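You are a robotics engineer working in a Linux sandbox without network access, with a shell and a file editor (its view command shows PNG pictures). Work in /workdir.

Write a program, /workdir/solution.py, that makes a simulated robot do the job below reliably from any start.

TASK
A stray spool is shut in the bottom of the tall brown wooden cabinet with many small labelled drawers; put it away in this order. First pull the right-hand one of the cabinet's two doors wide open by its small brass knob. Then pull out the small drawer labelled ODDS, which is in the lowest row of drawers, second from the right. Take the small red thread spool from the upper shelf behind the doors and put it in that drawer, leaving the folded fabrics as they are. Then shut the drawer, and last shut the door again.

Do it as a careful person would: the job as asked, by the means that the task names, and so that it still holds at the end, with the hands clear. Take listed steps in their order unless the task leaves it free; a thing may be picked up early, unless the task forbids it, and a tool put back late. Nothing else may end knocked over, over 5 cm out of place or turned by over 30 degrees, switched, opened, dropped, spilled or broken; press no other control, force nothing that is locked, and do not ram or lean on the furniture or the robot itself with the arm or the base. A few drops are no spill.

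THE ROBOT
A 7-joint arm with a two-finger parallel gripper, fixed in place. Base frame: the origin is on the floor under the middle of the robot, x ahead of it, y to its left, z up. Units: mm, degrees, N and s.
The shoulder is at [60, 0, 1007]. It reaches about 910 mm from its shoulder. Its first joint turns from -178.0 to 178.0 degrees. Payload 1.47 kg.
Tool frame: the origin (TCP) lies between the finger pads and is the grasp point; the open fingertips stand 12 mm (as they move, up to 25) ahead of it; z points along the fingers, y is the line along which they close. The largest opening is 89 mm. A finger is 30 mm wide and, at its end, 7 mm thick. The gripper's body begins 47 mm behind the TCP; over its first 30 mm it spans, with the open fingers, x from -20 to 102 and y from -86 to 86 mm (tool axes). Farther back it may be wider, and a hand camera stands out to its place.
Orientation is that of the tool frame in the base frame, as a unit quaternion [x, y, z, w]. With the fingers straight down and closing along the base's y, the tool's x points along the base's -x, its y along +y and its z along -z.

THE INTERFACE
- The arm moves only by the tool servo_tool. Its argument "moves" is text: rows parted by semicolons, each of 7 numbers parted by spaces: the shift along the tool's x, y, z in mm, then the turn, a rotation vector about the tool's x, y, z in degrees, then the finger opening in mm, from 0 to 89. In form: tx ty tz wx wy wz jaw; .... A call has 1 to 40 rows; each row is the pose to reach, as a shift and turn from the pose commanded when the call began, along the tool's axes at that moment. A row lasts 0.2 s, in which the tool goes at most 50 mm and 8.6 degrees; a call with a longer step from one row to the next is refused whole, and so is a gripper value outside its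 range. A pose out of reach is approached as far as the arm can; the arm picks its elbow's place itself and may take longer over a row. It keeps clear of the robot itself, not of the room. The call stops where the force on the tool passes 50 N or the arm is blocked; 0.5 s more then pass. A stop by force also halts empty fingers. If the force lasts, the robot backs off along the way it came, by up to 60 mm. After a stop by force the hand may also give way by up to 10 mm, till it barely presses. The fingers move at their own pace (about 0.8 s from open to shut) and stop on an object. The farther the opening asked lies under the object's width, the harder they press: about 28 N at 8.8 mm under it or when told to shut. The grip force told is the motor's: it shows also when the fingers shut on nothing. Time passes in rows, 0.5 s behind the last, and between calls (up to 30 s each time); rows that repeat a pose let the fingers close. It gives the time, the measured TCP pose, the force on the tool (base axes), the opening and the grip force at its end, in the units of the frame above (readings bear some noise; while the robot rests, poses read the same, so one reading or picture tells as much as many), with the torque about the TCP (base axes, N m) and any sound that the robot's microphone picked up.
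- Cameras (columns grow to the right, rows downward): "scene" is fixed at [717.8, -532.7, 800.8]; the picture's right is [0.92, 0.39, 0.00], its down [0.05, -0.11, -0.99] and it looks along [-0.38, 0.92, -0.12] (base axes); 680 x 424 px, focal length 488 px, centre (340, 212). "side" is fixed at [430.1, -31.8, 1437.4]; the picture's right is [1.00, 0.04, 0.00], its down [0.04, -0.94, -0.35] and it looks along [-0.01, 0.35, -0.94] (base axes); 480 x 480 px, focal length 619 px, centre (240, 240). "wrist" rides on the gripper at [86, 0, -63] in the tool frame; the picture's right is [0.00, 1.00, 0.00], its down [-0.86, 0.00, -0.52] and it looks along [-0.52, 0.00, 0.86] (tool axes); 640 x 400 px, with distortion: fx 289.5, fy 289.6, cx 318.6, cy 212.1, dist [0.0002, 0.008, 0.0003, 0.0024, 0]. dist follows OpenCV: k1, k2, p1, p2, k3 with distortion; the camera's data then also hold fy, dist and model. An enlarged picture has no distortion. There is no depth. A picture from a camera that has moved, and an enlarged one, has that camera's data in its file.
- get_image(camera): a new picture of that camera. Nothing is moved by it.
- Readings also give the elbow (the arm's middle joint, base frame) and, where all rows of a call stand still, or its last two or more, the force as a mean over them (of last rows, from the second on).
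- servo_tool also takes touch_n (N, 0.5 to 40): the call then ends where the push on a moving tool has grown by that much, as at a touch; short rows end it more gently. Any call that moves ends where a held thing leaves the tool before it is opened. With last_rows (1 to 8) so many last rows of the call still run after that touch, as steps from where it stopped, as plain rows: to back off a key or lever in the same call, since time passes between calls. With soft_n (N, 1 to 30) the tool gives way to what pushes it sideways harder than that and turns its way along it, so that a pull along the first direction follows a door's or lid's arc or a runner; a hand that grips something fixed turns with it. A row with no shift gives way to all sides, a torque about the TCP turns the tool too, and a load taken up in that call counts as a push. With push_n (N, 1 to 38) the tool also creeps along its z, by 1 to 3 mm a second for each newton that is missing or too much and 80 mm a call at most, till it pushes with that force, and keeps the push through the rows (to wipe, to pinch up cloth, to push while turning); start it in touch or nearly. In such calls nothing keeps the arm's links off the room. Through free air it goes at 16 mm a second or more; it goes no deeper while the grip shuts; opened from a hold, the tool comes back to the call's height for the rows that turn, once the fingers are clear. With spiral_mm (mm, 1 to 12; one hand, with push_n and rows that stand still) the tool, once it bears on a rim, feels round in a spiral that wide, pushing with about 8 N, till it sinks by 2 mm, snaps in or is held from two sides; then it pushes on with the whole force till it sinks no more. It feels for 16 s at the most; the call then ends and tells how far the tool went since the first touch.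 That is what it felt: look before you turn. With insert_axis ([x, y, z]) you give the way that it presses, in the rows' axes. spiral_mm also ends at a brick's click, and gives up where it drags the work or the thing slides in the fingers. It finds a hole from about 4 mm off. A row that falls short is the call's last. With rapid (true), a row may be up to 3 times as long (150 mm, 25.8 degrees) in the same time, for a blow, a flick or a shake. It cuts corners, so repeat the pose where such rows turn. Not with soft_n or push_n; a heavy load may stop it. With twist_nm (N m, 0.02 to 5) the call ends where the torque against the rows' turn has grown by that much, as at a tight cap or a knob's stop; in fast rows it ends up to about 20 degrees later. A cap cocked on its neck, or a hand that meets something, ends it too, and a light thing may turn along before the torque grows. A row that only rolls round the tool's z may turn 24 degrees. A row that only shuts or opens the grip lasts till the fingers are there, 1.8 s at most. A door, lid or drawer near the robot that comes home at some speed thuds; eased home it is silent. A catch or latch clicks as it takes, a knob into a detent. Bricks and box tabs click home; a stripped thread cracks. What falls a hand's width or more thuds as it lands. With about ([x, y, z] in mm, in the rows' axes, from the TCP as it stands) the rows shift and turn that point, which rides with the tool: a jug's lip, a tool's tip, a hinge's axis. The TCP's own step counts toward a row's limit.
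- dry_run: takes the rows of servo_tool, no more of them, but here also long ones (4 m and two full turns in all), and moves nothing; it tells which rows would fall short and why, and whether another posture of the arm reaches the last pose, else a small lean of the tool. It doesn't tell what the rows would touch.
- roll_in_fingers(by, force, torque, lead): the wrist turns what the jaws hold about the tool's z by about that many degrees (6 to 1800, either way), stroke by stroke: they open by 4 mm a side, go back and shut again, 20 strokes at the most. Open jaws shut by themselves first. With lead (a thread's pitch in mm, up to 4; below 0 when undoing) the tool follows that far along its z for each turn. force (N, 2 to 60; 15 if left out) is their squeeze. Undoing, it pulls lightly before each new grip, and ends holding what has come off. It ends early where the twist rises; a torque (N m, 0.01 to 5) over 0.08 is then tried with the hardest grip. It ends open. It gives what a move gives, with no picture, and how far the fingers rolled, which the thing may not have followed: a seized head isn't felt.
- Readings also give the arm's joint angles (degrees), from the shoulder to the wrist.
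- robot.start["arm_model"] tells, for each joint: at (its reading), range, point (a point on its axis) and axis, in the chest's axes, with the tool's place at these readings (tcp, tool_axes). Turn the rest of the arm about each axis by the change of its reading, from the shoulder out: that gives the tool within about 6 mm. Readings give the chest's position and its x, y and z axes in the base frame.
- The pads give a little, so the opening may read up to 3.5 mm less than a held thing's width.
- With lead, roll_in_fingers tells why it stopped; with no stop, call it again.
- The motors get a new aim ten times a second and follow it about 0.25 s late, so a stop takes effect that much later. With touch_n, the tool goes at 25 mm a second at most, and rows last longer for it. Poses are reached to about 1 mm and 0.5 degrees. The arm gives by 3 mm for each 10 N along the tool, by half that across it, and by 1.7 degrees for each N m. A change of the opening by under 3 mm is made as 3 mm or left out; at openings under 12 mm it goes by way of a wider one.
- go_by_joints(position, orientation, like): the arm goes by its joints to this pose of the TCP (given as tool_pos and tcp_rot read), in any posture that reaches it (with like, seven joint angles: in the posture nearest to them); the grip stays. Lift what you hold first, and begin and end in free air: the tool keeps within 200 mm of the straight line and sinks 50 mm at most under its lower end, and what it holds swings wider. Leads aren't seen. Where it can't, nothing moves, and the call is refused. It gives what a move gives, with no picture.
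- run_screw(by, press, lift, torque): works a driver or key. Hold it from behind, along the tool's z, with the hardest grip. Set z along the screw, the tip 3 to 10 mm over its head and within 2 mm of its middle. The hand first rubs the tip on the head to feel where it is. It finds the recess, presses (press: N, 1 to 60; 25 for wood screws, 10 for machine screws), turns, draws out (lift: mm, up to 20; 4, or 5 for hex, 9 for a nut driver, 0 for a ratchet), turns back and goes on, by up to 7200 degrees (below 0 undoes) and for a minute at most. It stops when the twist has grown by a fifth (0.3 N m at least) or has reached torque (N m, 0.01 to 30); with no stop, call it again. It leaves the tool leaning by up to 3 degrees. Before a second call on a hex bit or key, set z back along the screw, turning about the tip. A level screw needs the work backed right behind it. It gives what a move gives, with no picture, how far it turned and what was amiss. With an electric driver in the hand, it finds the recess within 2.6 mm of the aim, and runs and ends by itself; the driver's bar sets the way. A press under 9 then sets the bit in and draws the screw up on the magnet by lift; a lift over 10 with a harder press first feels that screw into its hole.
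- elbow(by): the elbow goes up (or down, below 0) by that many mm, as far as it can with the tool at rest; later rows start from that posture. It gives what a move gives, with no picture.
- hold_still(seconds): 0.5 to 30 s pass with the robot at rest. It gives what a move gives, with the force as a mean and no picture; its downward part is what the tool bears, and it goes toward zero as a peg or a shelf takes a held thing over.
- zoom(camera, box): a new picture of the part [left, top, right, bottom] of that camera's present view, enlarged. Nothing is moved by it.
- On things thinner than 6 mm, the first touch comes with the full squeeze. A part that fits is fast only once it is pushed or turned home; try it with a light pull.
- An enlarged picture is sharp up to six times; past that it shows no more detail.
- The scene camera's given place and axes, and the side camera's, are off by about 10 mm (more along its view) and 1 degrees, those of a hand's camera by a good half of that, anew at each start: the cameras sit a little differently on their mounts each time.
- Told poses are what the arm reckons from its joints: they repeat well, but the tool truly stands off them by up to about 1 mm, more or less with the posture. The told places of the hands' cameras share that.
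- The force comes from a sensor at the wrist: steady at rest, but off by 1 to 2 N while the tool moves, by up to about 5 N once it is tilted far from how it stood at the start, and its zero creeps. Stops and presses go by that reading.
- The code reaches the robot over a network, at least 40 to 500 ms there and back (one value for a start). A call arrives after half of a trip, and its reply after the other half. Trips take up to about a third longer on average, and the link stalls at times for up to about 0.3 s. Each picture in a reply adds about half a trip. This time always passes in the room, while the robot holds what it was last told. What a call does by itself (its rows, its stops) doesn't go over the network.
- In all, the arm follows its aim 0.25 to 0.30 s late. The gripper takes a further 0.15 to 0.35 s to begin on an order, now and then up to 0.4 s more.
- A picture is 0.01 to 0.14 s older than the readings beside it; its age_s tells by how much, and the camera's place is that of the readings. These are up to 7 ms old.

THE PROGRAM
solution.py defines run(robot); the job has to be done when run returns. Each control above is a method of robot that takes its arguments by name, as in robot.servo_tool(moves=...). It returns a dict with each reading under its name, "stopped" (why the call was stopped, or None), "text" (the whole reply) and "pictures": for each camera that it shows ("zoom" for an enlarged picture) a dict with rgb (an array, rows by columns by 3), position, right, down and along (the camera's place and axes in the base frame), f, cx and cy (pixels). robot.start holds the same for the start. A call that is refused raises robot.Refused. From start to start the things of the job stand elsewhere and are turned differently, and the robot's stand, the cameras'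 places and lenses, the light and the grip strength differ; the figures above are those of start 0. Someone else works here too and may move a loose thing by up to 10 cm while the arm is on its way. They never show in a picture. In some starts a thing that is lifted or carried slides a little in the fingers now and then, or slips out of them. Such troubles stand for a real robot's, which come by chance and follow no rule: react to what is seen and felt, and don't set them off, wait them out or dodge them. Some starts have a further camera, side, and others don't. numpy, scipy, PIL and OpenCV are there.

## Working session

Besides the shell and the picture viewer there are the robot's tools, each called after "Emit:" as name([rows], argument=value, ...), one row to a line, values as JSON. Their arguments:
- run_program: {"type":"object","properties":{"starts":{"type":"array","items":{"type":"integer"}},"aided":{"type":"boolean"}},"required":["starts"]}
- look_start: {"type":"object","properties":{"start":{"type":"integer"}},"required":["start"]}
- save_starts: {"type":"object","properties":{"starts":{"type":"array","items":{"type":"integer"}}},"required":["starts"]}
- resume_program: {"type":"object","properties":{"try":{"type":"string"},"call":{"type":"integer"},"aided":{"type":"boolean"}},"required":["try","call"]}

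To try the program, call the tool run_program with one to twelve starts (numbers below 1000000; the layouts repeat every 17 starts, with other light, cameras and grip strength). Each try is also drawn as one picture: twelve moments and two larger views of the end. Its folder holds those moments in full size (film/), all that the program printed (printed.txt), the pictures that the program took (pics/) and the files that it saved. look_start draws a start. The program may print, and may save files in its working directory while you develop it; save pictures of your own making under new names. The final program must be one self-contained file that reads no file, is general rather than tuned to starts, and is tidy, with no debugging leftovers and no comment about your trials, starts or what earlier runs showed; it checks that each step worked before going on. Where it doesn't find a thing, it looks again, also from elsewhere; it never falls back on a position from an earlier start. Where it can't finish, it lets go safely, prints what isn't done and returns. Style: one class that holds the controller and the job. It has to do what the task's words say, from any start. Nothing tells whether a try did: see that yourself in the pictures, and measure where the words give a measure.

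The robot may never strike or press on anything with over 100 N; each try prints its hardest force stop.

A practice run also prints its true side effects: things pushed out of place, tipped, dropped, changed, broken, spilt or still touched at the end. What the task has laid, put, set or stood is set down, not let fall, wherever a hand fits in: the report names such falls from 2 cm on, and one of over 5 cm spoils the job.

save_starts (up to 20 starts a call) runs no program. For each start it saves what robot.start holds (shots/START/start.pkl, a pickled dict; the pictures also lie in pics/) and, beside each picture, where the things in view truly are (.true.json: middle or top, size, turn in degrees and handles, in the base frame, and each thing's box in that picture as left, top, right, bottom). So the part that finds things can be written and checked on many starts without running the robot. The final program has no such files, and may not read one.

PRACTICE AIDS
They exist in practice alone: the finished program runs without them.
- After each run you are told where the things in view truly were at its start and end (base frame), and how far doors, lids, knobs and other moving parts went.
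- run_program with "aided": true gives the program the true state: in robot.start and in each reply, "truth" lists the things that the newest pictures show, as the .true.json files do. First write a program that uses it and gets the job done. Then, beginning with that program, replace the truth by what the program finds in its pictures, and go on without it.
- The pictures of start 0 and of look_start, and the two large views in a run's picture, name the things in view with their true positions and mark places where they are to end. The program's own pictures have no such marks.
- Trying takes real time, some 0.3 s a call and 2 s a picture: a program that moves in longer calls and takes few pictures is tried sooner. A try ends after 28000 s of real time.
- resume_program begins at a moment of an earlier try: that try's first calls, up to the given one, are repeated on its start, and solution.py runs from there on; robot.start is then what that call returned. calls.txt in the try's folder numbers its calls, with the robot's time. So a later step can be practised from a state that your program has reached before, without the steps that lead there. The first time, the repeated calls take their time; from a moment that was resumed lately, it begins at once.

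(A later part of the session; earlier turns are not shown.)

Emit:
run_program(starts=[216,217,218,219,220,221,226,229,230])

```text
start 216: the program ran to its end; ended at 231 s after 157 calls; force stops 0; side effects: none; picture: runs/029_start216/film.png
truly, at the start (base frame, mm): button cabinet right door middle [547.0, 406.0, 381.0], turned to 0.0 degrees (shut 0.0, open 100.0); odds drawer middle [576.0, 477.0, 728.0], slid to 0.0 (shut 0.0, open 144.0); snaps drawer middle [661.0, 392.0, 898.0], slid to 0.0 (shut 0.0, open 144.0); cream large button drawer middle [661.0, 392.0, 983.0], slid to 0.0 (shut 0.0, open 144.0); tabs drawer middle [661.0, 392.0, 813.0], slid to 0.0 (shut 0.0, open 144.0); teal large button drawer middle [661.0, 392.0, 1068.0], slid to 0.0 (shut 0.0, open 144.0); mends drawer middle [661.0, 392.0, 728.0], slid to 0.0 (shut 0.0, open 144.0); thimbles drawer middle [576.0, 477.0, 898.0], slid to 0.0 (shut 0.0, open 144.0); beige large button drawer middle [576.0, 477.0, 983.0], slid to 0.0 (shut 0.0, open 144.0); tapes drawer middle [576.0, 477.0, 813.0], slid to 0.0 (shut 0.0, open 144.0)
truly, at the end (base frame, mm): button cabinet right door middle [547.0, 406.0, 381.0], turned to 0.0 degrees (shut 0.0, open 100.0); odds drawer middle [576.0, 477.0, 728.0], slid to 0.0 (shut 0.0, open 144.0); chalk drawer middle [491.0, 562.0, 813.0], slid to 0.0 (shut 0.0, open 144.0); black large button drawer middle [491.0, 562.0, 898.0], slid to 0.0 (shut 0.0, open 144.0); tapes drawer middle [576.0, 477.0, 813.0], slid to 0.0 (shut 0.0, open 144.0); thimbles drawer middle [576.0, 477.0, 898.0], slid to 0.0 (shut 0.0, open 144.0); spares drawer middle [491.0, 562.0, 728.0], slid to 0.0 (shut 0.0, open 144.0); brown large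 button drawer middle [491.0, 562.0, 983.0], slid to 0.0 (shut 0.0, open 144.0); blanks drawer middle [406.0, 646.0, 813.0], slid to 0.0 (shut 0.0, open 144.0); grey large button drawer middle [406.0, 646.0, 898.0], slid to 0.0 (shut 0.0, open 144.0); beige large button drawer middle [576.0, 477.0, 983.0], slid to 0.0 (shut 0.0, open 144.0); spools drawer middle [406.0, 646.0, 728.0], slid to 0.0 (shut 0.0, open 144.0); purple large button drawer middle [406.0, 646.0, 983.0], slid to 0.0 (shut 0.0, open 144.0); tabs drawer middle [661.0, 392.0, 813.0], slid to 0.0 (shut 0.0, open 144.0); snaps drawer middle [661.0, 392.0, 898.0], slid to 0.0 (shut 0.0, open 144.0); mends drawer middle [661.0, 392.0, 728.0], slid to 0.0 (shut 0.0, open 144.0)
truly, parts that move: button cabinet right door turns from 0 (shut) to 100 (open) degrees: 0 at the start, 0 to 95.8 on the way, 0 at the end; odds drawer slides from 0 (shut) to 144 (open) mm: 0 at the start, 0 to 138 on the way, 0 at the end; snaps drawer slides from 0 (shut) to 144 (open) mm: 0 at the start, 0 to 0 on the way, 0 at the end; cream large button drawer slides from 0 (shut) to 144 (open) mm: 0 at the start, 0 to 0 on the way, 0 at the end; tabs drawer slides from 0 (shut) to 144 (open) mm: 0 at the start, 0 to 0 on the way, 0 at the end; teal large button drawer slides from 0 (shut) to 144 (open) mm: 0 at the start, 0 to 0 on the way, 0 at the end; mends drawer slides from 0 (shut) to 144 (open) mm: 0 at the start, 0 to 0 on the way, 0 at the end; thimbles drawer slides from 0 (shut) to 144 (open) mm: 0 at the start, 0 to 0 on the way, 0 at the end
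The spool is in the drawer ODDS; the drawer and the door are shut.

start 217: the program ran to its end; ended at 274 s after 166 calls; force stops 0; side effects: none; picture: runs/029_start217/film.png
truly, at the start (base frame, mm): button cabinet right door middle [624.0, -200.0, 381.0], turned to 0.0 degrees (shut 0.0, open 100.0); odds drawer middle [694.0, -170.0, 728.0], slid to 0.0 (shut 0.0, open 144.0); grey large button drawer middle [694.0, 70.0, 898.0], slid to 0.0 (shut 0.0, open 144.0); white large button drawer middle [694.0, 190.0, 898.0], slid to 0.0 (shut 0.0, open 144.0); purple large button drawer middle [694.0, 70.0, 983.0], slid to 0.0 (shut 0.0, open 144.0); blue large button drawer middle [694.0, 190.0, 983.0], slid to 0.0 (shut 0.0, open 144.0); blanks drawer middle [694.0, 70.0, 813.0], slid to 0.0 (shut 0.0, open 144.0); bobbins drawer middle [694.0, 190.0, 813.0], slid to 0.0 (shut 0.0, open 144.0); orange large button drawer middle [694.0, 70.0, 1068.0], slid to 0.0 (shut 0.0, open 144.0); black large button drawer middle [694.0, -50.0, 898.0], slid to 0.0 (shut 0.0, open 144.0); pink large button drawer middle [694.0, 190.0, 1068.0], slid to 0.0 (shut 0.0, open 144.0); spools drawer middle [694.0, 70.0, 728.0], slid to 0.0 (shut 0.0, open 144.0); brown large button drawer middle [694.0, -50.0, 983.0], slid to 0.0 (shut 0.0, open 144.0); floss drawer middle [694.0, 190.0, 728.0], slid to 0.0 (shut 0.0, open 144.0); chalk drawer middle [694.0, -50.0, 813.0], slid to 0.0 (shut 0.0, open 144.0); yellow large button drawer middle [694.0, -50.0, 1068.0], slid to 0.0 (shut 0.0, open 144.0)
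truly, at the end (base frame, mm): button cabinet right door middle [624.0, -200.0, 381.0], turned to -0.0 degrees (shut 0.0, open 100.0); odds drawer middle [694.0, -170.0, 728.0], slid to 0.0 (shut 0.0, open 144.0); chalk drawer middle [694.0, -50.0, 813.0], slid to 0.0 (shut 0.0, open 144.0); black large button drawer middle [694.0, -50.0, 898.0], slid to 0.0 (shut 0.0, open 144.0); tapes drawer middle [694.0, -170.0, 813.0], slid to 0.0 (shut 0.0, open 144.0); thimbles drawer middle [694.0, -170.0, 898.0], slid to 0.0 (shut 0.0, open 144.0); spares drawer middle [694.0, -50.0, 728.0], slid to 0.0 (shut 0.0, open 144.0); brown large button drawer middle [694.0, -50.0, 983.0], slid to 0.0 (shut 0.0, open 144.0); blanks drawer middle [694.0, 70.0, 813.0], slid to 0.0 (shut 0.0, open 144.0); grey large button drawer middle [694.0, 70.0, 898.0], slid to 0.0 (shut 0.0, open 144.0); beige large button drawer middle [694.0, -170.0, 983.0], slid to 0.0 (shut 0.0, open 144.0); spools drawer middle [694.0, 70.0, 728.0], slid to 0.0 (shut 0.0, open 144.0); purple large button drawer middle [694.0, 70.0, 983.0], slid to 0.0 (shut 0.0, open 144.0); yellow large button drawer middle [694.0, -50.0, 1068.0], slid to 0.0 (shut 0.0, open 144.0); tabs drawer middle [694.0, -290.0, 813.0], slid to 0.0 (shut 0.0, open 144.0); snaps drawer middle [694.0, -290.0, 898.0], slid to 0.0 (shut 0.0, open 144.0)
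truly, parts that move: button cabinet right door turns from 0 (shut) to 100 (open) degrees: 0 at the start, 0 to 95.5 on the way, -0 at the end; odds drawer slides from 0 (shut) to 144 (open) mm: 0 at the start, 0 to 138.1 on the way, 0 at the end; grey large button drawer slides from 0 (shut) to 144 (open) mm: 0 at the start, 0 to 0 on the way, 0 at the end; white large button drawer slides from 0 (shut) to 144 (open) mm: 0 at the start, 0 to 0 on the way, 0 at the end; purple large button drawer slides from 0 (shut) to 144 (open) mm: 0 at the start, 0 to 0 on the way, 0 at the end; blue large button drawer slides from 0 (shut) to 144 (open) mm: 0 at the start, 0 to 0 on the way, 0 at the end; blanks drawer slides from 0 (shut) to 144 (open) mm: 0 at the start, 0 to 0 on the way, 0 at the end; bobbins drawer slides from 0 (shut) to 144 (open) mm: 0 at the start, 0 to 0 on the way, 0 at the end
The spool is in the drawer ODDS; the drawer and the door are shut.

start 218: the program ran to its end; ended at 263 s after 165 calls; force stops 0; side effects: none; picture: runs/029_start218/film.png
truly, at the start (base frame, mm): button cabinet right door middle [618.0, 335.0, 381.0], turned to 0.0 degrees (shut 0.0, open 100.0); odds drawer middle [646.0, 406.0, 728.0], slid to 0.0 (shut 0.0, open 144.0)
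truly, at the end (base frame, mm): button cabinet right door middle [618.0, 335.0, 381.0], turned to 0.0 degrees (shut 0.0, open 100.0); odds drawer middle [646.0, 406.0, 728.0], slid to 0.0 (shut 0.0, open 144.0); chalk drawer middle [561.0, 491.0, 813.0], slid to 0.0 (shut 0.0, open 144.0); black large button drawer middle [561.0, 491.0, 898.0], slid to 0.0 (shut 0.0, open 144.0); tapes drawer middle [646.0, 406.0, 813.0], slid to 0.0 (shut 0.0, open 144.0); thimbles drawer middle [646.0, 406.0, 898.0], slid to 0.0 (shut 0.0, open 144.0); spares drawer middle [561.0, 491.0, 728.0], slid to 0.0 (shut 0.0, open 144.0); brown large button drawer middle [561.0, 491.0, 983.0], slid to 0.0 (shut 0.0, open 144.0); blanks drawer middle [476.0, 576.0, 813.0], slid to 0.0 (shut 0.0, open 144.0); grey large button drawer middle [476.0, 576.0, 898.0], slid to 0.0 (shut 0.0, open 144.0); beige large button drawer middle [646.0, 406.0, 983.0], slid to 0.0 (shut 0.0, open 144.0); spools drawer middle [476.0, 576.0, 728.0], slid to 0.0 (shut 0.0, open 144.0); purple large button drawer middle [476.0, 576.0, 983.0], slid to 0.0 (shut 0.0, open 144.0); yellow large button drawer middle [561.0, 491.0, 1068.0], slid to 0.0 (shut 0.0, open 144.0); tabs drawer middle [731.0, 321.0, 813.0], slid to 0.0 (shut 0.0, open 144.0); snaps drawer middle [731.0, 321.0, 898.0], slid to 0.0 (shut 0.0, open 144.0)
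truly, parts that move: button cabinet right door turns from 0 (shut) to 100 (open) degrees: 0 at the start, 0 to 94.5 on the way, 0 at the end; odds drawer slides from 0 (shut) to 144 (open) mm: 0 at the start, 0 to 138.4 on the way, 0 at the end; cream large button drawer slides from 0 (shut) to 144 (open) mm: 0 at the start, 0 to 0 on the way, 0 at the end; snaps drawer slides from 0 (shut) to 144 (open) mm: 0 at the start, 0 to 0 on the way, 0 at the end; tabs drawer slides from 0 (shut) to 144 (open) mm: 0 at the start, 0 to 0 on the way, 0 at the end; beige large button drawer slides from 0 (shut) to 144 (open) mm: 0 at the start, 0 to 0 on the way, 0 at the end; thimbles drawer slides from 0 (shut) to 144 (open) mm: 0 at the start, 0 to 0 on the way, 0 at the end; green large button drawer slides from 0 (shut) to 144 (open) mm: 0 at the start, 0 to 0 on the way, 0 at the end
The spool is in the drawer ODDS; the drawer and the door are shut.

start 219: the program ran to its end; ended at 241 s after 147 calls; force stops 0; side effects: none; picture: runs/029_start219/film.png
truly, at the start (base frame, mm): button cabinet right door middle [547.0, 406.0, 381.0], turned to 0.0 degrees (shut 0.0, open 100.0); odds drawer middle [576.0, 477.0, 728.0], slid to 0.0 (shut 0.0, open 144.0); thimbles drawer middle [576.0, 477.0, 898.0], slid to 0.0 (shut 0.0, open 144.0); beige large button drawer middle [576.0, 477.0, 983.0], slid to 0.0 (shut 0.0, open 144.0); tapes drawer middle [576.0, 477.0, 813.0], slid to 0.0 (shut 0.0, open 144.0); snaps drawer middle [660.0, 392.0, 898.0], slid to 0.0 (shut 0.0, open 144.0); black large button drawer middle [491.0, 562.0, 898.0], slid to 0.0 (shut 0.0, open 144.0); cream large button drawer middle [660.0, 392.0, 983.0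], slid to 0.0 (shut 0.0, open 144.0); tabs drawer middle [660.0, 392.0, 813.0], slid to 0.0 (shut 0.0, open 144.0); brown large button drawer middle [491.0, 562.0, 983.0], slid to 0.0 (shut 0.0, open 144.0); chalk drawer middle [491.0, 562.0, 813.0], slid to 0.0 (shut 0.0, open 144.0); green large button drawer middle [576.0, 477.0, 1068.0], slid to 0.0 (shut 0.0, open 144.0); teal large button drawer middle [660.0, 392.0, 1068.0], slid to 0.0 (shut 0.0, open 144.0); mends drawer middle [660.0, 392.0, 728.0], slid to 0.0 (shut 0.0, open 144.0); spares drawer middle [491.0, 562.0, 728.0], slid to 0.0 (shut 0.0, open 144.0); grey large button drawer middle [406.0, 647.0, 898.0], slid to 0.0 (shut 0.0, open 144.0)
truly, at the end (base frame, mm): button cabinet right door middle [547.0, 406.0, 381.0], turned to 0.0 degrees (shut 0.0, open 100.0); odds drawer middle [575.0, 477.0, 728.0], slid to 0.1 (shut 0.0, open 144.0); chalk drawer middle [491.0, 562.0, 813.0], slid to 0.0 (shut 0.0, open 144.0); black large button drawer middle [491.0, 562.0, 898.0], slid to 0.0 (shut 0.0, open 144.0); tapes drawer middle [576.0, 477.0, 813.0], slid to 0.0 (shut 0.0, open 144.0); thimbles drawer middle [576.0, 477.0, 898.0], slid to 0.0 (shut 0.0, open 144.0); spares drawer middle [491.0, 562.0, 728.0], slid to 0.0 (shut 0.0, open 144.0); brown large button drawer middle [491.0, 562.0, 983.0], slid to 0.0 (shut 0.0, open 144.0); blanks drawer middle [406.0, 647.0, 813.0], slid to 0.0 (shut 0.0, open 144.0); grey large button drawer middle [406.0, 647.0, 898.0], slid to 0.0 (shut 0.0, open 144.0); beige large button drawer middle [576.0, 477.0, 983.0], slid to 0.0 (shut 0.0, open 144.0); spools drawer middle [406.0, 647.0, 728.0], slid to 0.0 (shut 0.0, open 144.0); purple large button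 drawer middle [406.0, 647.0, 983.0], slid to 0.0 (shut 0.0, open 144.0); tabs drawer middle [660.0, 392.0, 813.0], slid to 0.0 (shut 0.0, open 144.0); snaps drawer middle [660.0, 392.0, 898.0], slid to 0.0 (shut 0.0, open 144.0); green large button drawer middle [576.0, 477.0, 1068.0], slid to 0.0 (shut 0.0, open 144.0)
truly, parts that move: button cabinet right door turns from 0 (shut) to 100 (open) degrees: 0 at the start, 0 to 95.2 on the way, 0 at the end; odds drawer slides from 0 (shut) to 144 (open) mm: 0 at the start, 0 to 137.4 on the way, 0.1 at the end; thimbles drawer slides from 0 (shut) to 144 (open) mm: 0 at the start, 0 to 0 on the way, 0 at the end; beige large button drawer slides from 0 (shut) to 144 (open) mm: 0 at the start, 0 to 0 on the way, 0 at the end; tapes drawer slides from 0 (shut) to 144 (open) mm: 0 at the start, 0 to 0 on the way, 0 at the end; snaps drawer slides from 0 (shut) to 144 (open) mm: 0 at the start, 0 to 0 on the way, 0 at the end; black large button drawer slides from 0 (shut) to 144 (open) mm: 0 at the start, 0 to 0 on the way, 0 at the end; cream large button drawer slides from 0 (shut) to 144 (open) mm: 0 at the start, 0 to 0 on the way, 0 at the end
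The spool is in the drawer ODDS; the drawer and the door are shut.

start 220: the program ran to its end; ended at 224 s after 156 calls; force stops 0; side effects: none; picture: runs/029_start220/film.png
truly, at the start (base frame, mm): button cabinet right door middle [618.0, 335.0, 381.0], turned to 0.0 degrees (shut 0.0, open 100.0); odds drawer middle [646.0, 406.0, 728.0], slid to 0.0 (shut 0.0, open 144.0); thimbles drawer middle [646.0, 406.0, 898.0], slid to 0.0 (shut 0.0, open 144.0); beige large button drawer middle [646.0, 406.0, 983.0], slid to 0.0 (shut 0.0, open 144.0); black large button drawer middle [561.0, 491.0, 898.0], slid to 0.0 (shut 0.0, open 144.0); brown large button drawer middle [561.0, 491.0, 983.0], slid to 0.0 (shut 0.0, open 144.0); tapes drawer middle [646.0, 406.0, 813.0], slid to 0.0 (shut 0.0, open 144.0); chalk drawer middle [561.0, 491.0, 813.0], slid to 0.0 (shut 0.0, open 144.0); green large button drawer middle [646.0, 406.0, 1068.0], slid to 0.0 (shut 0.0, open 144.0); snaps drawer middle [731.0, 321.0, 898.0], slid to 0.0 (shut 0.0, open 144.0); cream large button drawer middle [731.0, 321.0, 983.0], slid to 0.0 (shut 0.0, open 144.0); tabs drawer middle [731.0, 321.0, 813.0], slid to 0.0 (shut 0.0, open 144.0); grey large button drawer middle [476.0, 576.0, 898.0], slid to 0.0 (shut 0.0, open 144.0); spares drawer middle [561.0, 491.0, 728.0], slid to 0.0 (shut 0.0, open 144.0); purple large button drawer middle [476.0, 576.0, 983.0], slid to 0.0 (shut 0.0, open 144.0); teal large button drawer middle [731.0, 321.0, 1068.0], slid to 0.0 (shut 0.0, open 144.0)
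truly, at the end (base frame, mm): button cabinet right door middle [618.0, 335.0, 381.0], turned to 0.0 degrees (shut 0.0, open 100.0); odds drawer middle [646.0, 406.0, 728.0], slid to 0.0 (shut 0.0, open 144.0); chalk drawer middle [561.0, 491.0, 813.0], slid to 0.0 (shut 0.0, open 144.0); black large button drawer middle [561.0, 491.0, 898.0], slid to 0.0 (shut 0.0, open 144.0); tapes drawer middle [646.0, 406.0, 813.0], slid to 0.0 (shut 0.0, open 144.0); thimbles drawer middle [646.0, 406.0, 898.0], slid to 0.0 (shut 0.0, open 144.0); spares drawer middle [561.0, 491.0, 728.0], slid to 0.0 (shut 0.0, open 144.0); brown large button drawer middle [561.0, 491.0, 983.0], slid to 0.0 (shut 0.0, open 144.0); blanks drawer middle [476.0, 576.0, 813.0], slid to 0.0 (shut 0.0, open 144.0); grey large button drawer middle [476.0, 576.0, 898.0], slid to 0.0 (shut 0.0, open 144.0); beige large button drawer middle [646.0, 406.0, 983.0], slid to 0.0 (shut 0.0, open 144.0); spools drawer middle [476.0, 576.0, 728.0], slid to 0.0 (shut 0.0, open 144.0); purple large button drawer middle [476.0, 576.0, 983.0], slid to 0.0 (shut 0.0, open 144.0); tabs drawer middle [731.0, 321.0, 813.0], slid to 0.0 (shut 0.0, open 144.0); snaps drawer middle [731.0, 321.0, 898.0], slid to 0.0 (shut 0.0, open 144.0); green large button drawer middle [646.0, 406.0, 1068.0], slid to 0.0 (shut 0.0, open 144.0)
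truly, parts that move: button cabinet right door turns from 0 (shut) to 100 (open) degrees: 0 at the start, 0 to 96 on the way, 0 at the end; odds drawer slides from 0 (shut) to 144 (open) mm: 0 at the start, 0 to 138.1 on the way, 0 at the end; thimbles drawer slides from 0 (shut) to 144 (open) mm: 0 at the start, 0 to 0 on the way, 0 at the end; beige large button drawer slides from 0 (shut) to 144 (open) mm: 0 at the start, 0 to 0 on the way, 0 at the end; black large button drawer slides from 0 (shut) to 144 (open) mm: 0 at the start, 0 to 0 on the way, 0 at the end; brown large button drawer slides from 0 (shut) to 144 (open) mm: 0 at the start, 0 to 0 on the way, 0 at the end; tapes drawer slides from 0 (shut) to 144 (open) mm: 0 at the start, 0 to 0 on the way, 0 at the end; chalk drawer slides from 0 (shut) to 144 (open) mm: 0 at the start, 0 to 0 on the way, 0 at the end
The spool is in the drawer ODDS; the drawer and the door are shut.

start 221: the program ran to its end; ended at 221 s after 154 calls; force stops 0; side effects: none; picture: runs/029_start221/film.png
truly, at the start (base frame, mm): button cabinet right door middle [618.0, 335.0, 381.0], turned to 0.0 degrees (shut 0.0, open 100.0); odds drawer middle [646.0, 406.0, 728.0], slid to 0.0 (shut 0.0, open 144.0); black large button drawer middle [561.0, 491.0, 898.0], slid to 0.0 (shut 0.0, open 144.0); chalk drawer middle [561.0, 491.0, 813.0], slid to 0.0 (shut 0.0, open 144.0); brown large button drawer middle [561.0, 491.0, 983.0], slid to 0.0 (shut 0.0, open 144.0); grey large button drawer middle [476.0, 576.0, 898.0], slid to 0.0 (shut 0.0, open 144.0); thimbles drawer middle [646.0, 406.0, 898.0], slid to 0.0 (shut 0.0, open 144.0); blanks drawer middle [476.0, 576.0, 813.0],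 slid to 0.0 (shut 0.0, open 144.0); tapes drawer middle [646.0, 406.0, 813.0], slid to 0.0 (shut 0.0, open 144.0); spares drawer middle [561.0, 491.0, 728.0], slid to 0.0 (shut 0.0, open 144.0); purple large button drawer middle [476.0, 576.0, 983.0], slid to 0.0 (shut 0.0, open 144.0); beige large button drawer middle [646.0, 406.0, 983.0], slid to 0.0 (shut 0.0, open 144.0); spools drawer middle [476.0, 576.0, 728.0], slid to 0.0 (shut 0.0, open 144.0); yellow large button drawer middle [561.0, 491.0, 1068.0], slid to 0.0 (shut 0.0, open 144.0); orange large button drawer middle [476.0, 576.0, 1068.0], slid to 0.0 (shut 0.0, open 144.0); green large button drawer middle [646.0, 406.0, 1068.0], slid to 0.0 (shut 0.0, open 144.0)
truly, at the end (base frame, mm): button cabinet right door middle [618.0, 335.0, 381.0], turned to 0.0 degrees (shut 0.0, open 100.0); odds drawer middle [646.0, 406.0, 728.0], slid to 0.0 (shut 0.0, open 144.0); chalk drawer middle [561.0, 491.0, 813.0], slid to 0.0 (shut 0.0, open 144.0); black large button drawer middle [561.0, 491.0, 898.0], slid to 0.0 (shut 0.0, open 144.0); tapes drawer middle [646.0, 406.0, 813.0], slid to 0.0 (shut 0.0, open 144.0); thimbles drawer middle [646.0, 406.0, 898.0], slid to 0.0 (shut 0.0, open 144.0); spares drawer middle [561.0, 491.0, 728.0], slid to 0.0 (shut 0.0, open 144.0); brown large button drawer middle [561.0, 491.0, 983.0], slid to 0.0 (shut 0.0, open 144.0); blanks drawer middle [476.0, 576.0, 813.0], slid to 0.0 (shut 0.0, open 144.0); grey large button drawer middle [476.0, 576.0, 898.0], slid to 0.0 (shut 0.0, open 144.0); beige large button drawer middle [646.0, 406.0, 983.0], slid to 0.0 (shut 0.0, open 144.0); spools drawer middle [476.0, 576.0, 728.0], slid to 0.0 (shut 0.0, open 144.0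); purple large button drawer middle [476.0, 576.0, 983.0], slid to 0.0 (shut 0.0, open 144.0); yellow large button drawer middle [561.0, 491.0, 1068.0], slid to 0.0 (shut 0.0, open 144.0); tabs drawer middle [731.0, 321.0, 813.0], slid to 0.0 (shut 0.0, open 144.0); snaps drawer middle [731.0, 321.0, 898.0], slid to 0.0 (shut 0.0, open 144.0)
truly, parts that move: button cabinet right door turns from 0 (shut) to 100 (open) degrees: 0 at the start, 0 to 95.5 on the way, 0 at the end; odds drawer slides from 0 (shut) to 144 (open) mm: 0 at the start, 0 to 138.2 on the way, 0 at the end; black large button drawer slides from 0 (shut) to 144 (open) mm: 0 at the start, 0 to 0 on the way, 0 at the end; chalk drawer slides from 0 (shut) to 144 (open) mm: 0 at the start, 0 to 0 on the way, 0 at the end; brown large button drawer slides from 0 (shut) to 144 (open) mm: 0 at the start, 0 to 0 on the way, 0 at the end; grey large button drawer slides from 0 (shut) to 144 (open) mm: 0 at the start, 0 to 0 on the way, 0 at the end; thimbles drawer slides from 0 (shut) to 144 (open) mm: 0 at the start, 0 to 0 on the way, 0 at the end; blanks drawer slides from 0 (shut) to 144 (open) mm: 0 at the start, 0 to 0 on the way, 0 at the end
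The spool is in the drawer ODDS; the drawer and the door are shut.

start 226: the program ran to its end; ended at 187 s after 123 calls; force stops 0; side effects: none; picture: runs/029_start226/film.png
truly, at the start (base frame, mm): button cabinet right door middle [653.0, 300.0, 381.0], turned to 0.0 degrees (shut 0.0, open 100.0); odds drawer middle [682.0, 371.0, 728.0], slid to 0.0 (shut 0.0, open 144.0); grey large button drawer middle [512.0, 540.0, 898.0], slid to 0.0 (shut 0.0, open 144.0); black large button drawer middle [597.0, 456.0, 898.0], slid to 0.0 (shut 0.0, open 144.0); purple large button drawer middle [512.0, 540.0, 983.0], slid to 0.0 (shut 0.0, open 144.0); brown large button drawer middle [597.0, 456.0, 983.0], slid to 0.0 (shut 0.0, open 144.0); blanks drawer middle [512.0, 540.0, 813.0], slid to 0.0 (shut 0.0, open 144.0); chalk drawer middle [597.0, 456.0, 813.0], slid to 0.0 (shut 0.0, open 144.0); orange large button drawer middle [512.0, 540.0, 1068.0], slid to 0.0 (shut 0.0, open 144.0); yellow large button drawer middle [597.0, 456.0, 1068.0], slid to 0.0 (shut 0.0, open 144.0); white large button drawer middle [427.0, 625.0, 898.0], slid to 0.0 (shut 0.0, open 144.0); thimbles drawer middle [682.0, 371.0, 898.0], slid to 0.0 (shut 0.0, open 144.0); blue large button drawer middle [427.0, 625.0, 983.0], slid to 0.0 (shut 0.0, open 144.0); spools drawer middle [512.0, 540.0, 728.0], slid to 0.0 (shut 0.0, open 144.0); spares drawer middle [597.0, 456.0, 728.0], slid to 0.0 (shut 0.0, open 144.0); beige large button drawer middle [682.0, 371.0, 983.0], slid to 0.0 (shut 0.0, open 144.0)
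truly, at the end (base frame, mm): button cabinet right door middle [652.0, 79.0, 381.0], turned to 95.3 degrees (shut 0.0, open 100.0); odds drawer middle [584.0, 273.0, 728.0], slid to 137.9 (shut 0.0, open 144.0); small plastic thread spool middle [729.0, 308.0, 402.0], turned -46.0 degrees; inside of the odds drawer top [602.0, 291.0, 709.0], turned -45.0 degrees; mends drawer middle [767.0, 286.0, 728.0], slid to 0.0 (shut 0.0, open 144.0); spares drawer middle [597.0, 456.0, 728.0], slid to 0.0 (shut 0.0, open 144.0); carded fat quarter middle [759.0, 395.0, 405.0], turned -45.0 degrees; tapes drawer middle [682.0, 371.0, 813.0], slid to 0.0 (shut 0.0, open 144.0); carded fat quarter middle [759.0, 395.0, 388.0], turned -45.0 degrees; tabs drawer middle [767.0, 286.0, 813.0], slid to 0.0 (shut 0.0, open 144.0); chalk drawer middle [597.0, 456.0, 813.0], slid to 0.0 (shut 0.0, open 144.0); carded fat quarter middle [639.0, 515.0, 405.0], turned -45.0 degrees; carded fat quarter middle [639.0, 515.0, 388.0], turned -45.0 degrees; spools drawer middle [512.0, 540.0, 728.0], slid to 0.0 (shut 0.0, open 144.0); button cabinet left door middle [441.0, 512.0, 381.0], turned to 0.0 degrees (shut 0.0, open 100.0); thimbles drawer middle [682.0, 371.0, 898.0], slid to 0.0 (shut 0.0, open 144.0)
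truly, parts that move: button cabinet right door turns from 0 (shut) to 100 (open) degrees: 0 at the start, 0 to 95.3 on the way, 95.3 at the end; odds drawer slides from 0 (shut) to 144 (open) mm: 0 at the start, 0 to 137.9 on the way, 137.9 at the end; grey large button drawer slides from 0 (shut) to 144 (open) mm: 0 at the start, 0 to 0 on the way, 0 at the end; black large button drawer slides from 0 (shut) to 144 (open) mm: 0 at the start, 0 to 0 on the way, 0 at the end; purple large button drawer slides from 0 (shut) to 144 (open) mm: 0 at the start, 0 to 0 on the way, 0 at the end; brown large button drawer slides from 0 (shut) to 144 (open) mm: 0 at the start, 0 to 0 on the way, 0 at the end; blanks drawer slides from 0 (shut) to 144 (open) mm: 0 at the start, 0 to 0 on the way, 0 at the end; chalk drawer slides from 0 (shut) to 144 (open) mm: 0 at the start, 0 to 0 on the way, 0 at the end
Stopped, as the spool could not be brought to the drawer. Not done: put the spool in the drawer; shut the drawer; shut the door; stand clear and check that both are shut.

start 229: the program ran to its end; ended at 255 s after 150 calls; force stops 0; side effects: none; picture: runs/029_start229/film.png
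truly, at the start (base frame, mm): button cabinet right door middle [547.0, 406.0, 381.0], turned to 0.0 degrees (shut 0.0, open 100.0); odds drawer middle [576.0, 477.0, 728.0], slid to 0.0 (shut 0.0, open 144.0); grey large button drawer middle [406.0, 647.0, 898.0], slid to 0.0 (shut 0.0, open 144.0); purple large button drawer middle [406.0, 647.0, 983.0], slid to 0.0 (shut 0.0, open 144.0); black large button drawer middle [491.0, 562.0, 898.0], slid to 0.0 (shut 0.0, open 144.0); brown large button drawer middle [491.0, 562.0, 983.0], slid to 0.0 (shut 0.0, open 144.0); blanks drawer middle [406.0, 647.0, 813.0], slid to 0.0 (shut 0.0, open 144.0); orange large button drawer middle [406.0, 647.0, 1068.0], slid to 0.0 (shut 0.0, open 144.0); white large button drawer middle [321.0, 731.0, 898.0], slid to 0.0 (shut 0.0, open 144.0); blue large button drawer middle [321.0, 731.0, 983.0], slid to 0.0 (shut 0.0, open 144.0); chalk drawer middle [491.0, 562.0, 813.0], slid to 0.0 (shut 0.0, open 144.0)
truly, at the end (base frame, mm): button cabinet right door middle [547.0, 406.0, 381.0], turned to -0.0 degrees (shut 0.0, open 100.0); odds drawer middle [576.0, 477.0, 728.0], slid to 0.0 (shut 0.0, open 144.0); chalk drawer middle [491.0, 562.0, 813.0], slid to 0.0 (shut 0.0, open 144.0); black large button drawer middle [491.0, 562.0, 898.0], slid to 0.0 (shut 0.0, open 144.0); tapes drawer middle [576.0, 477.0, 813.0], slid to 0.0 (shut 0.0, open 144.0); thimbles drawer middle [576.0, 477.0, 898.0], slid to 0.0 (shut 0.0, open 144.0); spares drawer middle [491.0, 562.0, 728.0], slid to 0.0 (shut 0.0, open 144.0); brown large button drawer middle [491.0, 562.0, 983.0], slid to 0.0 (shut 0.0, open 144.0); blanks drawer middle [406.0, 647.0, 813.0], slid to 0.0 (shut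 0.0, open 144.0); grey large button drawer middle [406.0, 647.0, 898.0], slid to 0.0 (shut 0.0, open 144.0); beige large button drawer middle [576.0, 477.0, 983.0], slid to 0.0 (shut 0.0, open 144.0); spools drawer middle [406.0, 647.0, 728.0], slid to 0.0 (shut 0.0, open 144.0); purple large button drawer middle [406.0, 647.0, 983.0], slid to 0.0 (shut 0.0, open 144.0); yellow large button drawer middle [491.0, 562.0, 1068.0], slid to 0.0 (shut 0.0, open 144.0); tabs drawer middle [660.0, 392.0, 813.0], slid to 0.0 (shut 0.0, open 144.0); snaps drawer middle [660.0, 392.0, 898.0], slid to 0.0 (shut 0.0, open 144.0)
truly, parts that move: button cabinet right door turns from 0 (shut) to 100 (open) degrees: 0 at the start, 0 to 96 on the way, -0 at the end; odds drawer slides from 0 (shut) to 144 (open) mm: 0 at the start, 0 to 137.3 on the way, 0 at the end; grey large button drawer slides from 0 (shut) to 144 (open) mm: 0 at the start, 0 to 0 on the way, 0 at the end; purple large button drawer slides from 0 (shut) to 144 (open) mm: 0 at the start, 0 to 0 on the way, 0 at the end; black large button drawer slides from 0 (shut) to 144 (open) mm: 0 at the start, 0 to 0 on the way, 0 at the end; brown large button drawer slides from 0 (shut) to 144 (open) mm: 0 at the start, 0 to 0 on the way, 0 at the end; blanks drawer slides from 0 (shut) to 144 (open) mm: 0 at the start, 0 to 0 on the way, 0 at the end; orange large button drawer slides from 0 (shut) to 144 (open) mm: 0 at the start, 0 to 0 on the way, 0 at the end
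The spool is in the drawer ODDS; the drawer and the door are shut.

start 230: the program ran to its end; ended at 244 s after 141 calls; force stops 0; side effects: none; picture: runs/029_start230/film.png
truly, at the start (base frame, mm): button cabinet right door middle [674.0, 200.0, 381.0], turned to 0.0 degrees (shut 0.0, open 100.0); odds drawer middle [744.0, 230.0, 728.0], slid to 0.0 (shut 0.0, open 144.0); cream large button drawer middle [744.0, 110.0, 983.0], slid to 0.0 (shut 0.0, open 144.0); snaps drawer middle [744.0, 110.0, 898.0], slid to 0.0 (shut 0.0, open 144.0); teal large button drawer middle [744.0, 110.0, 1068.0], slid to 0.0 (shut 0.0, open 144.0); tabs drawer middle [744.0, 110.0, 813.0], slid to 0.0 (shut 0.0, open 144.0); beige large button drawer middle [744.0, 230.0, 983.0], slid to 0.0 (shut 0.0, open 144.0); thimbles drawer middle [744.0, 230.0, 898.0], slid to 0.0 (shut 0.0, open 144.0); green large button drawer middle [744.0, 230.0, 1068.0], slid to 0.0 (shut 0.0, open 144.0); tapes drawer middle [744.0, 230.0, 813.0], slid to 0.0 (shut 0.0, open 144.0); mends drawer middle [744.0, 110.0, 728.0], slid to 0.0 (shut 0.0, open 144.0); brown large button drawer middle [744.0, 350.0, 983.0], slid to 0.0 (shut 0.0, open 144.0); black large button drawer middle [744.0, 350.0, 898.0], slid to 0.0 (shut 0.0, open 144.0); yellow large button drawer middle [744.0, 350.0, 1068.0], slid to 0.0 (shut 0.0, open 144.0); chalk drawer middle [744.0, 350.0, 813.0], slid to 0.0 (shut 0.0, open 144.0); spares drawer middle [744.0, 350.0, 728.0], slid to 0.0 (shut 0.0, open 144.0)
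truly, at the end (base frame, mm): button cabinet right door middle [674.0, 200.0, 381.0], turned to 0.1 degrees (shut 0.0, open 100.0); odds drawer middle [744.0, 230.0, 728.0], slid to 0.0 (shut 0.0, open 144.0); chalk drawer middle [744.0, 350.0, 813.0], slid to 0.0 (shut 0.0, open 144.0); black large button drawer middle [744.0, 350.0, 898.0], slid to 0.0 (shut 0.0, open 144.0); tapes drawer middle [744.0, 230.0, 813.0], slid to 0.0 (shut 0.0, open 144.0); thimbles drawer middle [744.0, 230.0, 898.0], slid to 0.0 (shut 0.0, open 144.0); spares drawer middle [744.0, 350.0, 728.0], slid to 0.0 (shut 0.0, open 144.0); brown large button drawer middle [744.0, 350.0, 983.0], slid to 0.0 (shut 0.0, open 144.0); blanks drawer middle [744.0, 470.0, 813.0], slid to 0.0 (shut 0.0, open 144.0); grey large button drawer middle [744.0, 470.0, 898.0], slid to 0.0 (shut 0.0, open 144.0); beige large button drawer middle [744.0, 230.0, 983.0], slid to 0.0 (shut 0.0, open 144.0); spools drawer middle [744.0, 470.0, 728.0], slid to 0.0 (shut 0.0, open 144.0); purple large button drawer middle [744.0, 470.0, 983.0], slid to 0.0 (shut 0.0, open 144.0); yellow large button drawer middle [744.0, 350.0, 1068.0], slid to 0.0 (shut 0.0, open 144.0); tabs drawer middle [744.0, 110.0, 813.0], slid to 0.0 (shut 0.0, open 144.0); snaps drawer middle [744.0, 110.0, 898.0], slid to 0.0 (shut 0.0, open 144.0)
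truly, parts that move: button cabinet right door turns from 0 (shut) to 100 (open) degrees: 0 at the start, 0 to 96.2 on the way, 0.1 at the end; odds drawer slides from 0 (shut) to 144 (open) mm: 0 at the start, 0 to 138.6 on the way, 0 at the end; cream large button drawer slides from 0 (shut) to 144 (open) mm: 0 at the start, 0 to 0 on the way, 0 at the end; snaps drawer slides from 0 (shut) to 144 (open) mm: 0 at the start, 0 to 0 on the way, 0 at the end; teal large button drawer slides from 0 (shut) to 144 (open) mm: 0 at the start, 0 to 0 on the way, 0 at the end; tabs drawer slides from 0 (shut) to 144 (open) mm: 0 at the start, 0 to 0 on the way, 0 at the end; beige large button drawer slides from 0 (shut) to 144 (open) mm: 0 at the start, 0 to 0 on the way, 0 at the end; thimbles drawer slides from 0 (shut) to 144 (open) mm: 0 at the start, 0 to 0 on the way, 0 at the end
The spool is in the drawer ODDS; the drawer and the door are shut.
```

```bash
cd /workdir && ls runs | tail -12 && grep -c . runs/029_start226/log.txt && grep -v " joints OFF" runs/029_start226/log.txt | cut -c1-220 | tail -60; cat runs/029_start226/printed.txt
```

```text
026_start205
027_start205
028_start205
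029_start216
029_start217
029_start218
029_start219
029_start220
029_start221
029_start226
029_start229
029_start230
96
 104.5 glide pos [ 120.  -172.7  736.4] h0 p35 F [ 1.  -0.1  0.3] w 50.4 q [13, 25, 3, 140, 144, 42, 9] gap 25  
 106.1 glide pos [ 120.  -217.6  767.8] h0 p35 F [ 0.9 -0.1  0.1] w 50.4 q [10, 14, 2, 150, 139, 42, 12] gap 75  
 106.1 knob_state drawer 137.51999999999998 score 0.110 (believed 138.0)
 106.1 work_knob -> None
 112.2 begin 0 pos [ 135.  -124.   565.5] h-0 p45 F [1.  0.9 0.8] w 50.4 q [20, 59, -1, 111, 149, 36, 9] gap 26   fk 0.7
 112.2 find_spool [147.4  61.4 402. ] [0. 0. 1.] score 0.88
 119.4 begin 229 pos [139.5 -24.3 462.3] h-5 p30 F [ 1.2 -0.5  0.5] w 50.4 q [39, 90, -16, 78, 168, 50, 21] gap 25   fk 0.4
 119.4 find_spool [147.   65.8 402. ] [0. 0. 1.] score 0.86
 119.4 find_spool [146.8  61.4 402. ] [0. 0. 1.] score 0.89
 121.9 glide pos [141.3  -6.3 453.6] h-5 p30 F [ 1.3 -0.1  0.4] w 50.4 q [35, 94, -13, 70, 166, 46, 19] gap 22  
 123.8 glide pos [142.    3.5 449.3] h-5 p30 F [ 1.1 -0.2  0.1] w 50.4 q [34, 96, -12, 65, 165, 43, 19] gap 17  
 125.8 glide pos [143.1  13.7 445.5] h-5 p30 F [ 1.4 -0.1  0.2] w 50.4 q [32, 98, -10, 60, 164, 40, 18] gap 11  
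 127.8 glide pos [143.9  23.2 440.7] h-5 p30 F [1.1 0.  0.1] w 50.4 q [30, 101, -7, 53, 161, 36, 17] gap 7  
 129.7 glide pos [144.8  33.1 436. ] h-5 p30 F [ 1.2 -0.1  0.2] w 50.4 q [30, 105, -7, 45, 160, 33, 19] gap 8  
 132.1 glide pos [145.8  44.4 431.3] h-5 p30 F [ 0.9 -0.2  0.2] w 50.4 q [30, 114, -9, 29, 158, 26, 24] gap 17  
 134.1 glide pos [145.8  44.2 431. ] h-5 p30 F [ 1.1 -0.1  0. ] w 30.8 q [30, 114, -9, 29, 158, 26, 24] gap 17  
 136.5 glide pos [144.   21.3 434.6] h-5 p30 F [1.3 0.  0.2] w 30.8 q [23, 103, 4, 50, 155, 33, 9] gap 4  
 138.3 glide pos [144.   22.3 431. ] h-5 p30 F [1.2 0.1 0.8] w 30.8 q [23, 104, 4, 48, 155, 33, 10] gap 5 stopped in row 5: the force on the tool changed by as much a 
 140.8 glide pos [144.1  22.2 431. ] h-5 p30 F [ 1.1 -0.1  0.3] w 49.7 q [23, 104, 4, 48, 155, 33, 10] gap 5  
 142.5 glide pos [139.  -24.5 462.7] h-5 p30 F [0.7 0.  0.2] w 49.7 q [18, 89, 5, 76, 157, 44, 1] gap 18  
 142.5 take_spool -> False
 147.9 begin 0 pos [ 134.9 -124.7  565.5] h-0 p45 F [ 0.5 -0.1  0.2] w 49.7 q [14, 59, 5, 110, 149, 34, 3] gap 27   fk 1.2
 147.9 find_spool [145.  39. 402.] [0. 0. 1.] score 0.90
 155.0 begin 226 pos [137.7 -40.4 448.8] h-5 p30 F [ 1.1 -0.1 -0.1] w 49.7 q [33, 91, -11, 79, 165, 51, 16] gap 39   fk 0.6
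 155.0 find_spool [144.4  37.2 402. ] [0. 0. 1.] score 0.84
 155.0 find_spool [144.6  38.6 402. ] [0. 0. 1.] score 0.87
 157.5 glide pos [139.3 -24.3 440.4] h-6 p30 F [ 1.2 -0.1  0.2] w 49.7 q [33, 94, -11, 72, 167, 48, 15] gap 32  
 157.5 spool_score WATCH 0.25 at [-4.  8.  0.]
 159.3 glide pos [137.8 -40.9 449.1] h-5 p30 F [1.1 0.  0. ] w 49.7 q [33, 91, -11, 79, 166, 52, 15] gap 40  
 159.3 take_spool -> False
 164.8 begin 0 pos [ 134.9 -124.4  566. ] h-0 p45 F [1.  0.3 0.1] w 49.7 q [34, 60, -13, 112, 149, 42, 20] gap 26   fk 0.5
 164.8 find_spool [196.4  69.4 402. ] [0. 0. 1.] score 0.88
 164.8 begin None pos [ 134.9 -124.4  566. ] h-0 p45 F [1.  0.3 0.1] w 49.7 q [34, 60, -13, 112, 149, 42, 20] gap 26   fk 0.5
 164.8 begin None pos [ 134.9 -124.4  566. ] h-0 p45 F [1.  0.3 0.1] w 49.7 q [34, 60, -13, 112, 149, 42, 20] gap 26   fk 0.5
 164.8 take_spool -> False
 169.2 begin 0 pos [ 135.2 -124.3  565.8] h-0 p45 F [ 0.6 -0.3  0. ] w 49.7 q [34, 60, -13, 112, 149, 42, 20] gap 26   fk 0.6
 169.2 find_spool [196.6  69.2 402. ] [0. 0. 1.] score 0.87
 169.2 begin None pos [ 135.2 -124.3  565.8] h-0 p45 F [ 0.6 -0.3  0. ] w 49.7 q [34, 60, -13, 112, 149, 42, 20] gap 26   fk 0.6
 169.2 begin None pos [ 135.2 -124.3  565.8] h-0 p45 F [ 0.6 -0.3  0. ] w 49.7 q [34, 60, -13, 112, 149, 42, 20] gap 26   fk 0.6
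 169.2 take_spool -> False
 173.7 begin 0 pos [ 135.2 -124.3  565.8] h-0 p45 F [ 0.4 -0.3  0. ] w 49.7 q [34, 60, -13, 112, 149, 42, 20] gap 26   fk 0.6
 173.7 find_spool [196.6  69.6 402. ] [0. 0. 1.] score 0.87
 173.7 begin None pos [ 135.2 -124.3  565.8] h-0 p45 F [ 0.4 -0.3  0. ] w 49.7 q [34, 60, -13, 112, 149, 42, 20] gap 26   fk 0.6
 173.7 begin None pos [ 135.2 -124.3  565.8] h-0 p45 F [ 0.4 -0.3  0. ] w 49.7 q [34, 60, -13, 112, 149, 42, 20] gap 26   fk 0.6
 173.7 take_spool -> False
 178.0 begin 0 pos [ 135.2 -124.3  565.8] h-0 p45 F [ 0.5 -0.2  0.1] w 49.7 q [34, 60, -13, 112, 149, 42, 20] gap 26   fk 0.6
 178.0 find_spool [196.6  69.2 402. ] [0. 0. 1.] score 0.87
 178.0 begin None pos [ 135.2 -124.3  565.8] h-0 p45 F [ 0.5 -0.2  0.1] w 49.7 q [34, 60, -13, 112, 149, 42, 20] gap 26   fk 0.6
 178.0 begin None pos [ 135.2 -124.3  565.8] h-0 p45 F [ 0.5 -0.2  0.1] w 49.7 q [34, 60, -13, 112, 149, 42, 20] gap 26   fk 0.6
 178.0 take_spool -> False
 182.5 begin 0 pos [ 135.2 -124.3  565.8] h-0 p45 F [ 0.6 -0.3  0. ] w 49.7 q [34, 60, -13, 112, 149, 42, 20] gap 26   fk 0.6
 182.5 find_spool [196.6  69.2 402. ] [0. 0. 1.] score 0.87
 182.5 begin None pos [ 135.2 -124.3  565.8] h-0 p45 F [ 0.6 -0.3  0. ] w 49.7 q [34, 60, -13, 112, 149, 42, 20] gap 26   fk 0.6
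 182.5 begin None pos [ 135.2 -124.3  565.8] h-0 p45 F [ 0.6 -0.3  0. ] w 49.7 q [34, 60, -13, 112, 149, 42, 20] gap 26   fk 0.6
 182.5 take_spool -> False
 186.8 begin 0 pos [ 135.2 -124.3  565.9] h-0 p45 F [ 0.6 -0.1  0. ] w 49.7 q [34, 60, -13, 112, 149, 42, 20] gap 26   fk 0.7
 186.8 find_spool [196.6  69.2 402. ] [0. 0. 1.] score 0.87
 186.8 begin None pos [ 135.2 -124.3  565.9] h-0 p45 F [ 0.6 -0.1  0. ] w 49.7 q [34, 60, -13, 112, 149, 42, 20] gap 26   fk 0.7
 186.8 begin None pos [ 135.2 -124.3  565.9] h-0 p45 F [ 0.6 -0.1  0. ] w 49.7 q [34, 60, -13, 112, 149, 42, 20] gap 26   fk 0.7
 186.8 take_spool -> False
Stopped, as the spool could not be brought to the drawer. Not done: put the spool in the drawer; shut the drawer; shut the door; stand clear and check that both are shut.
```

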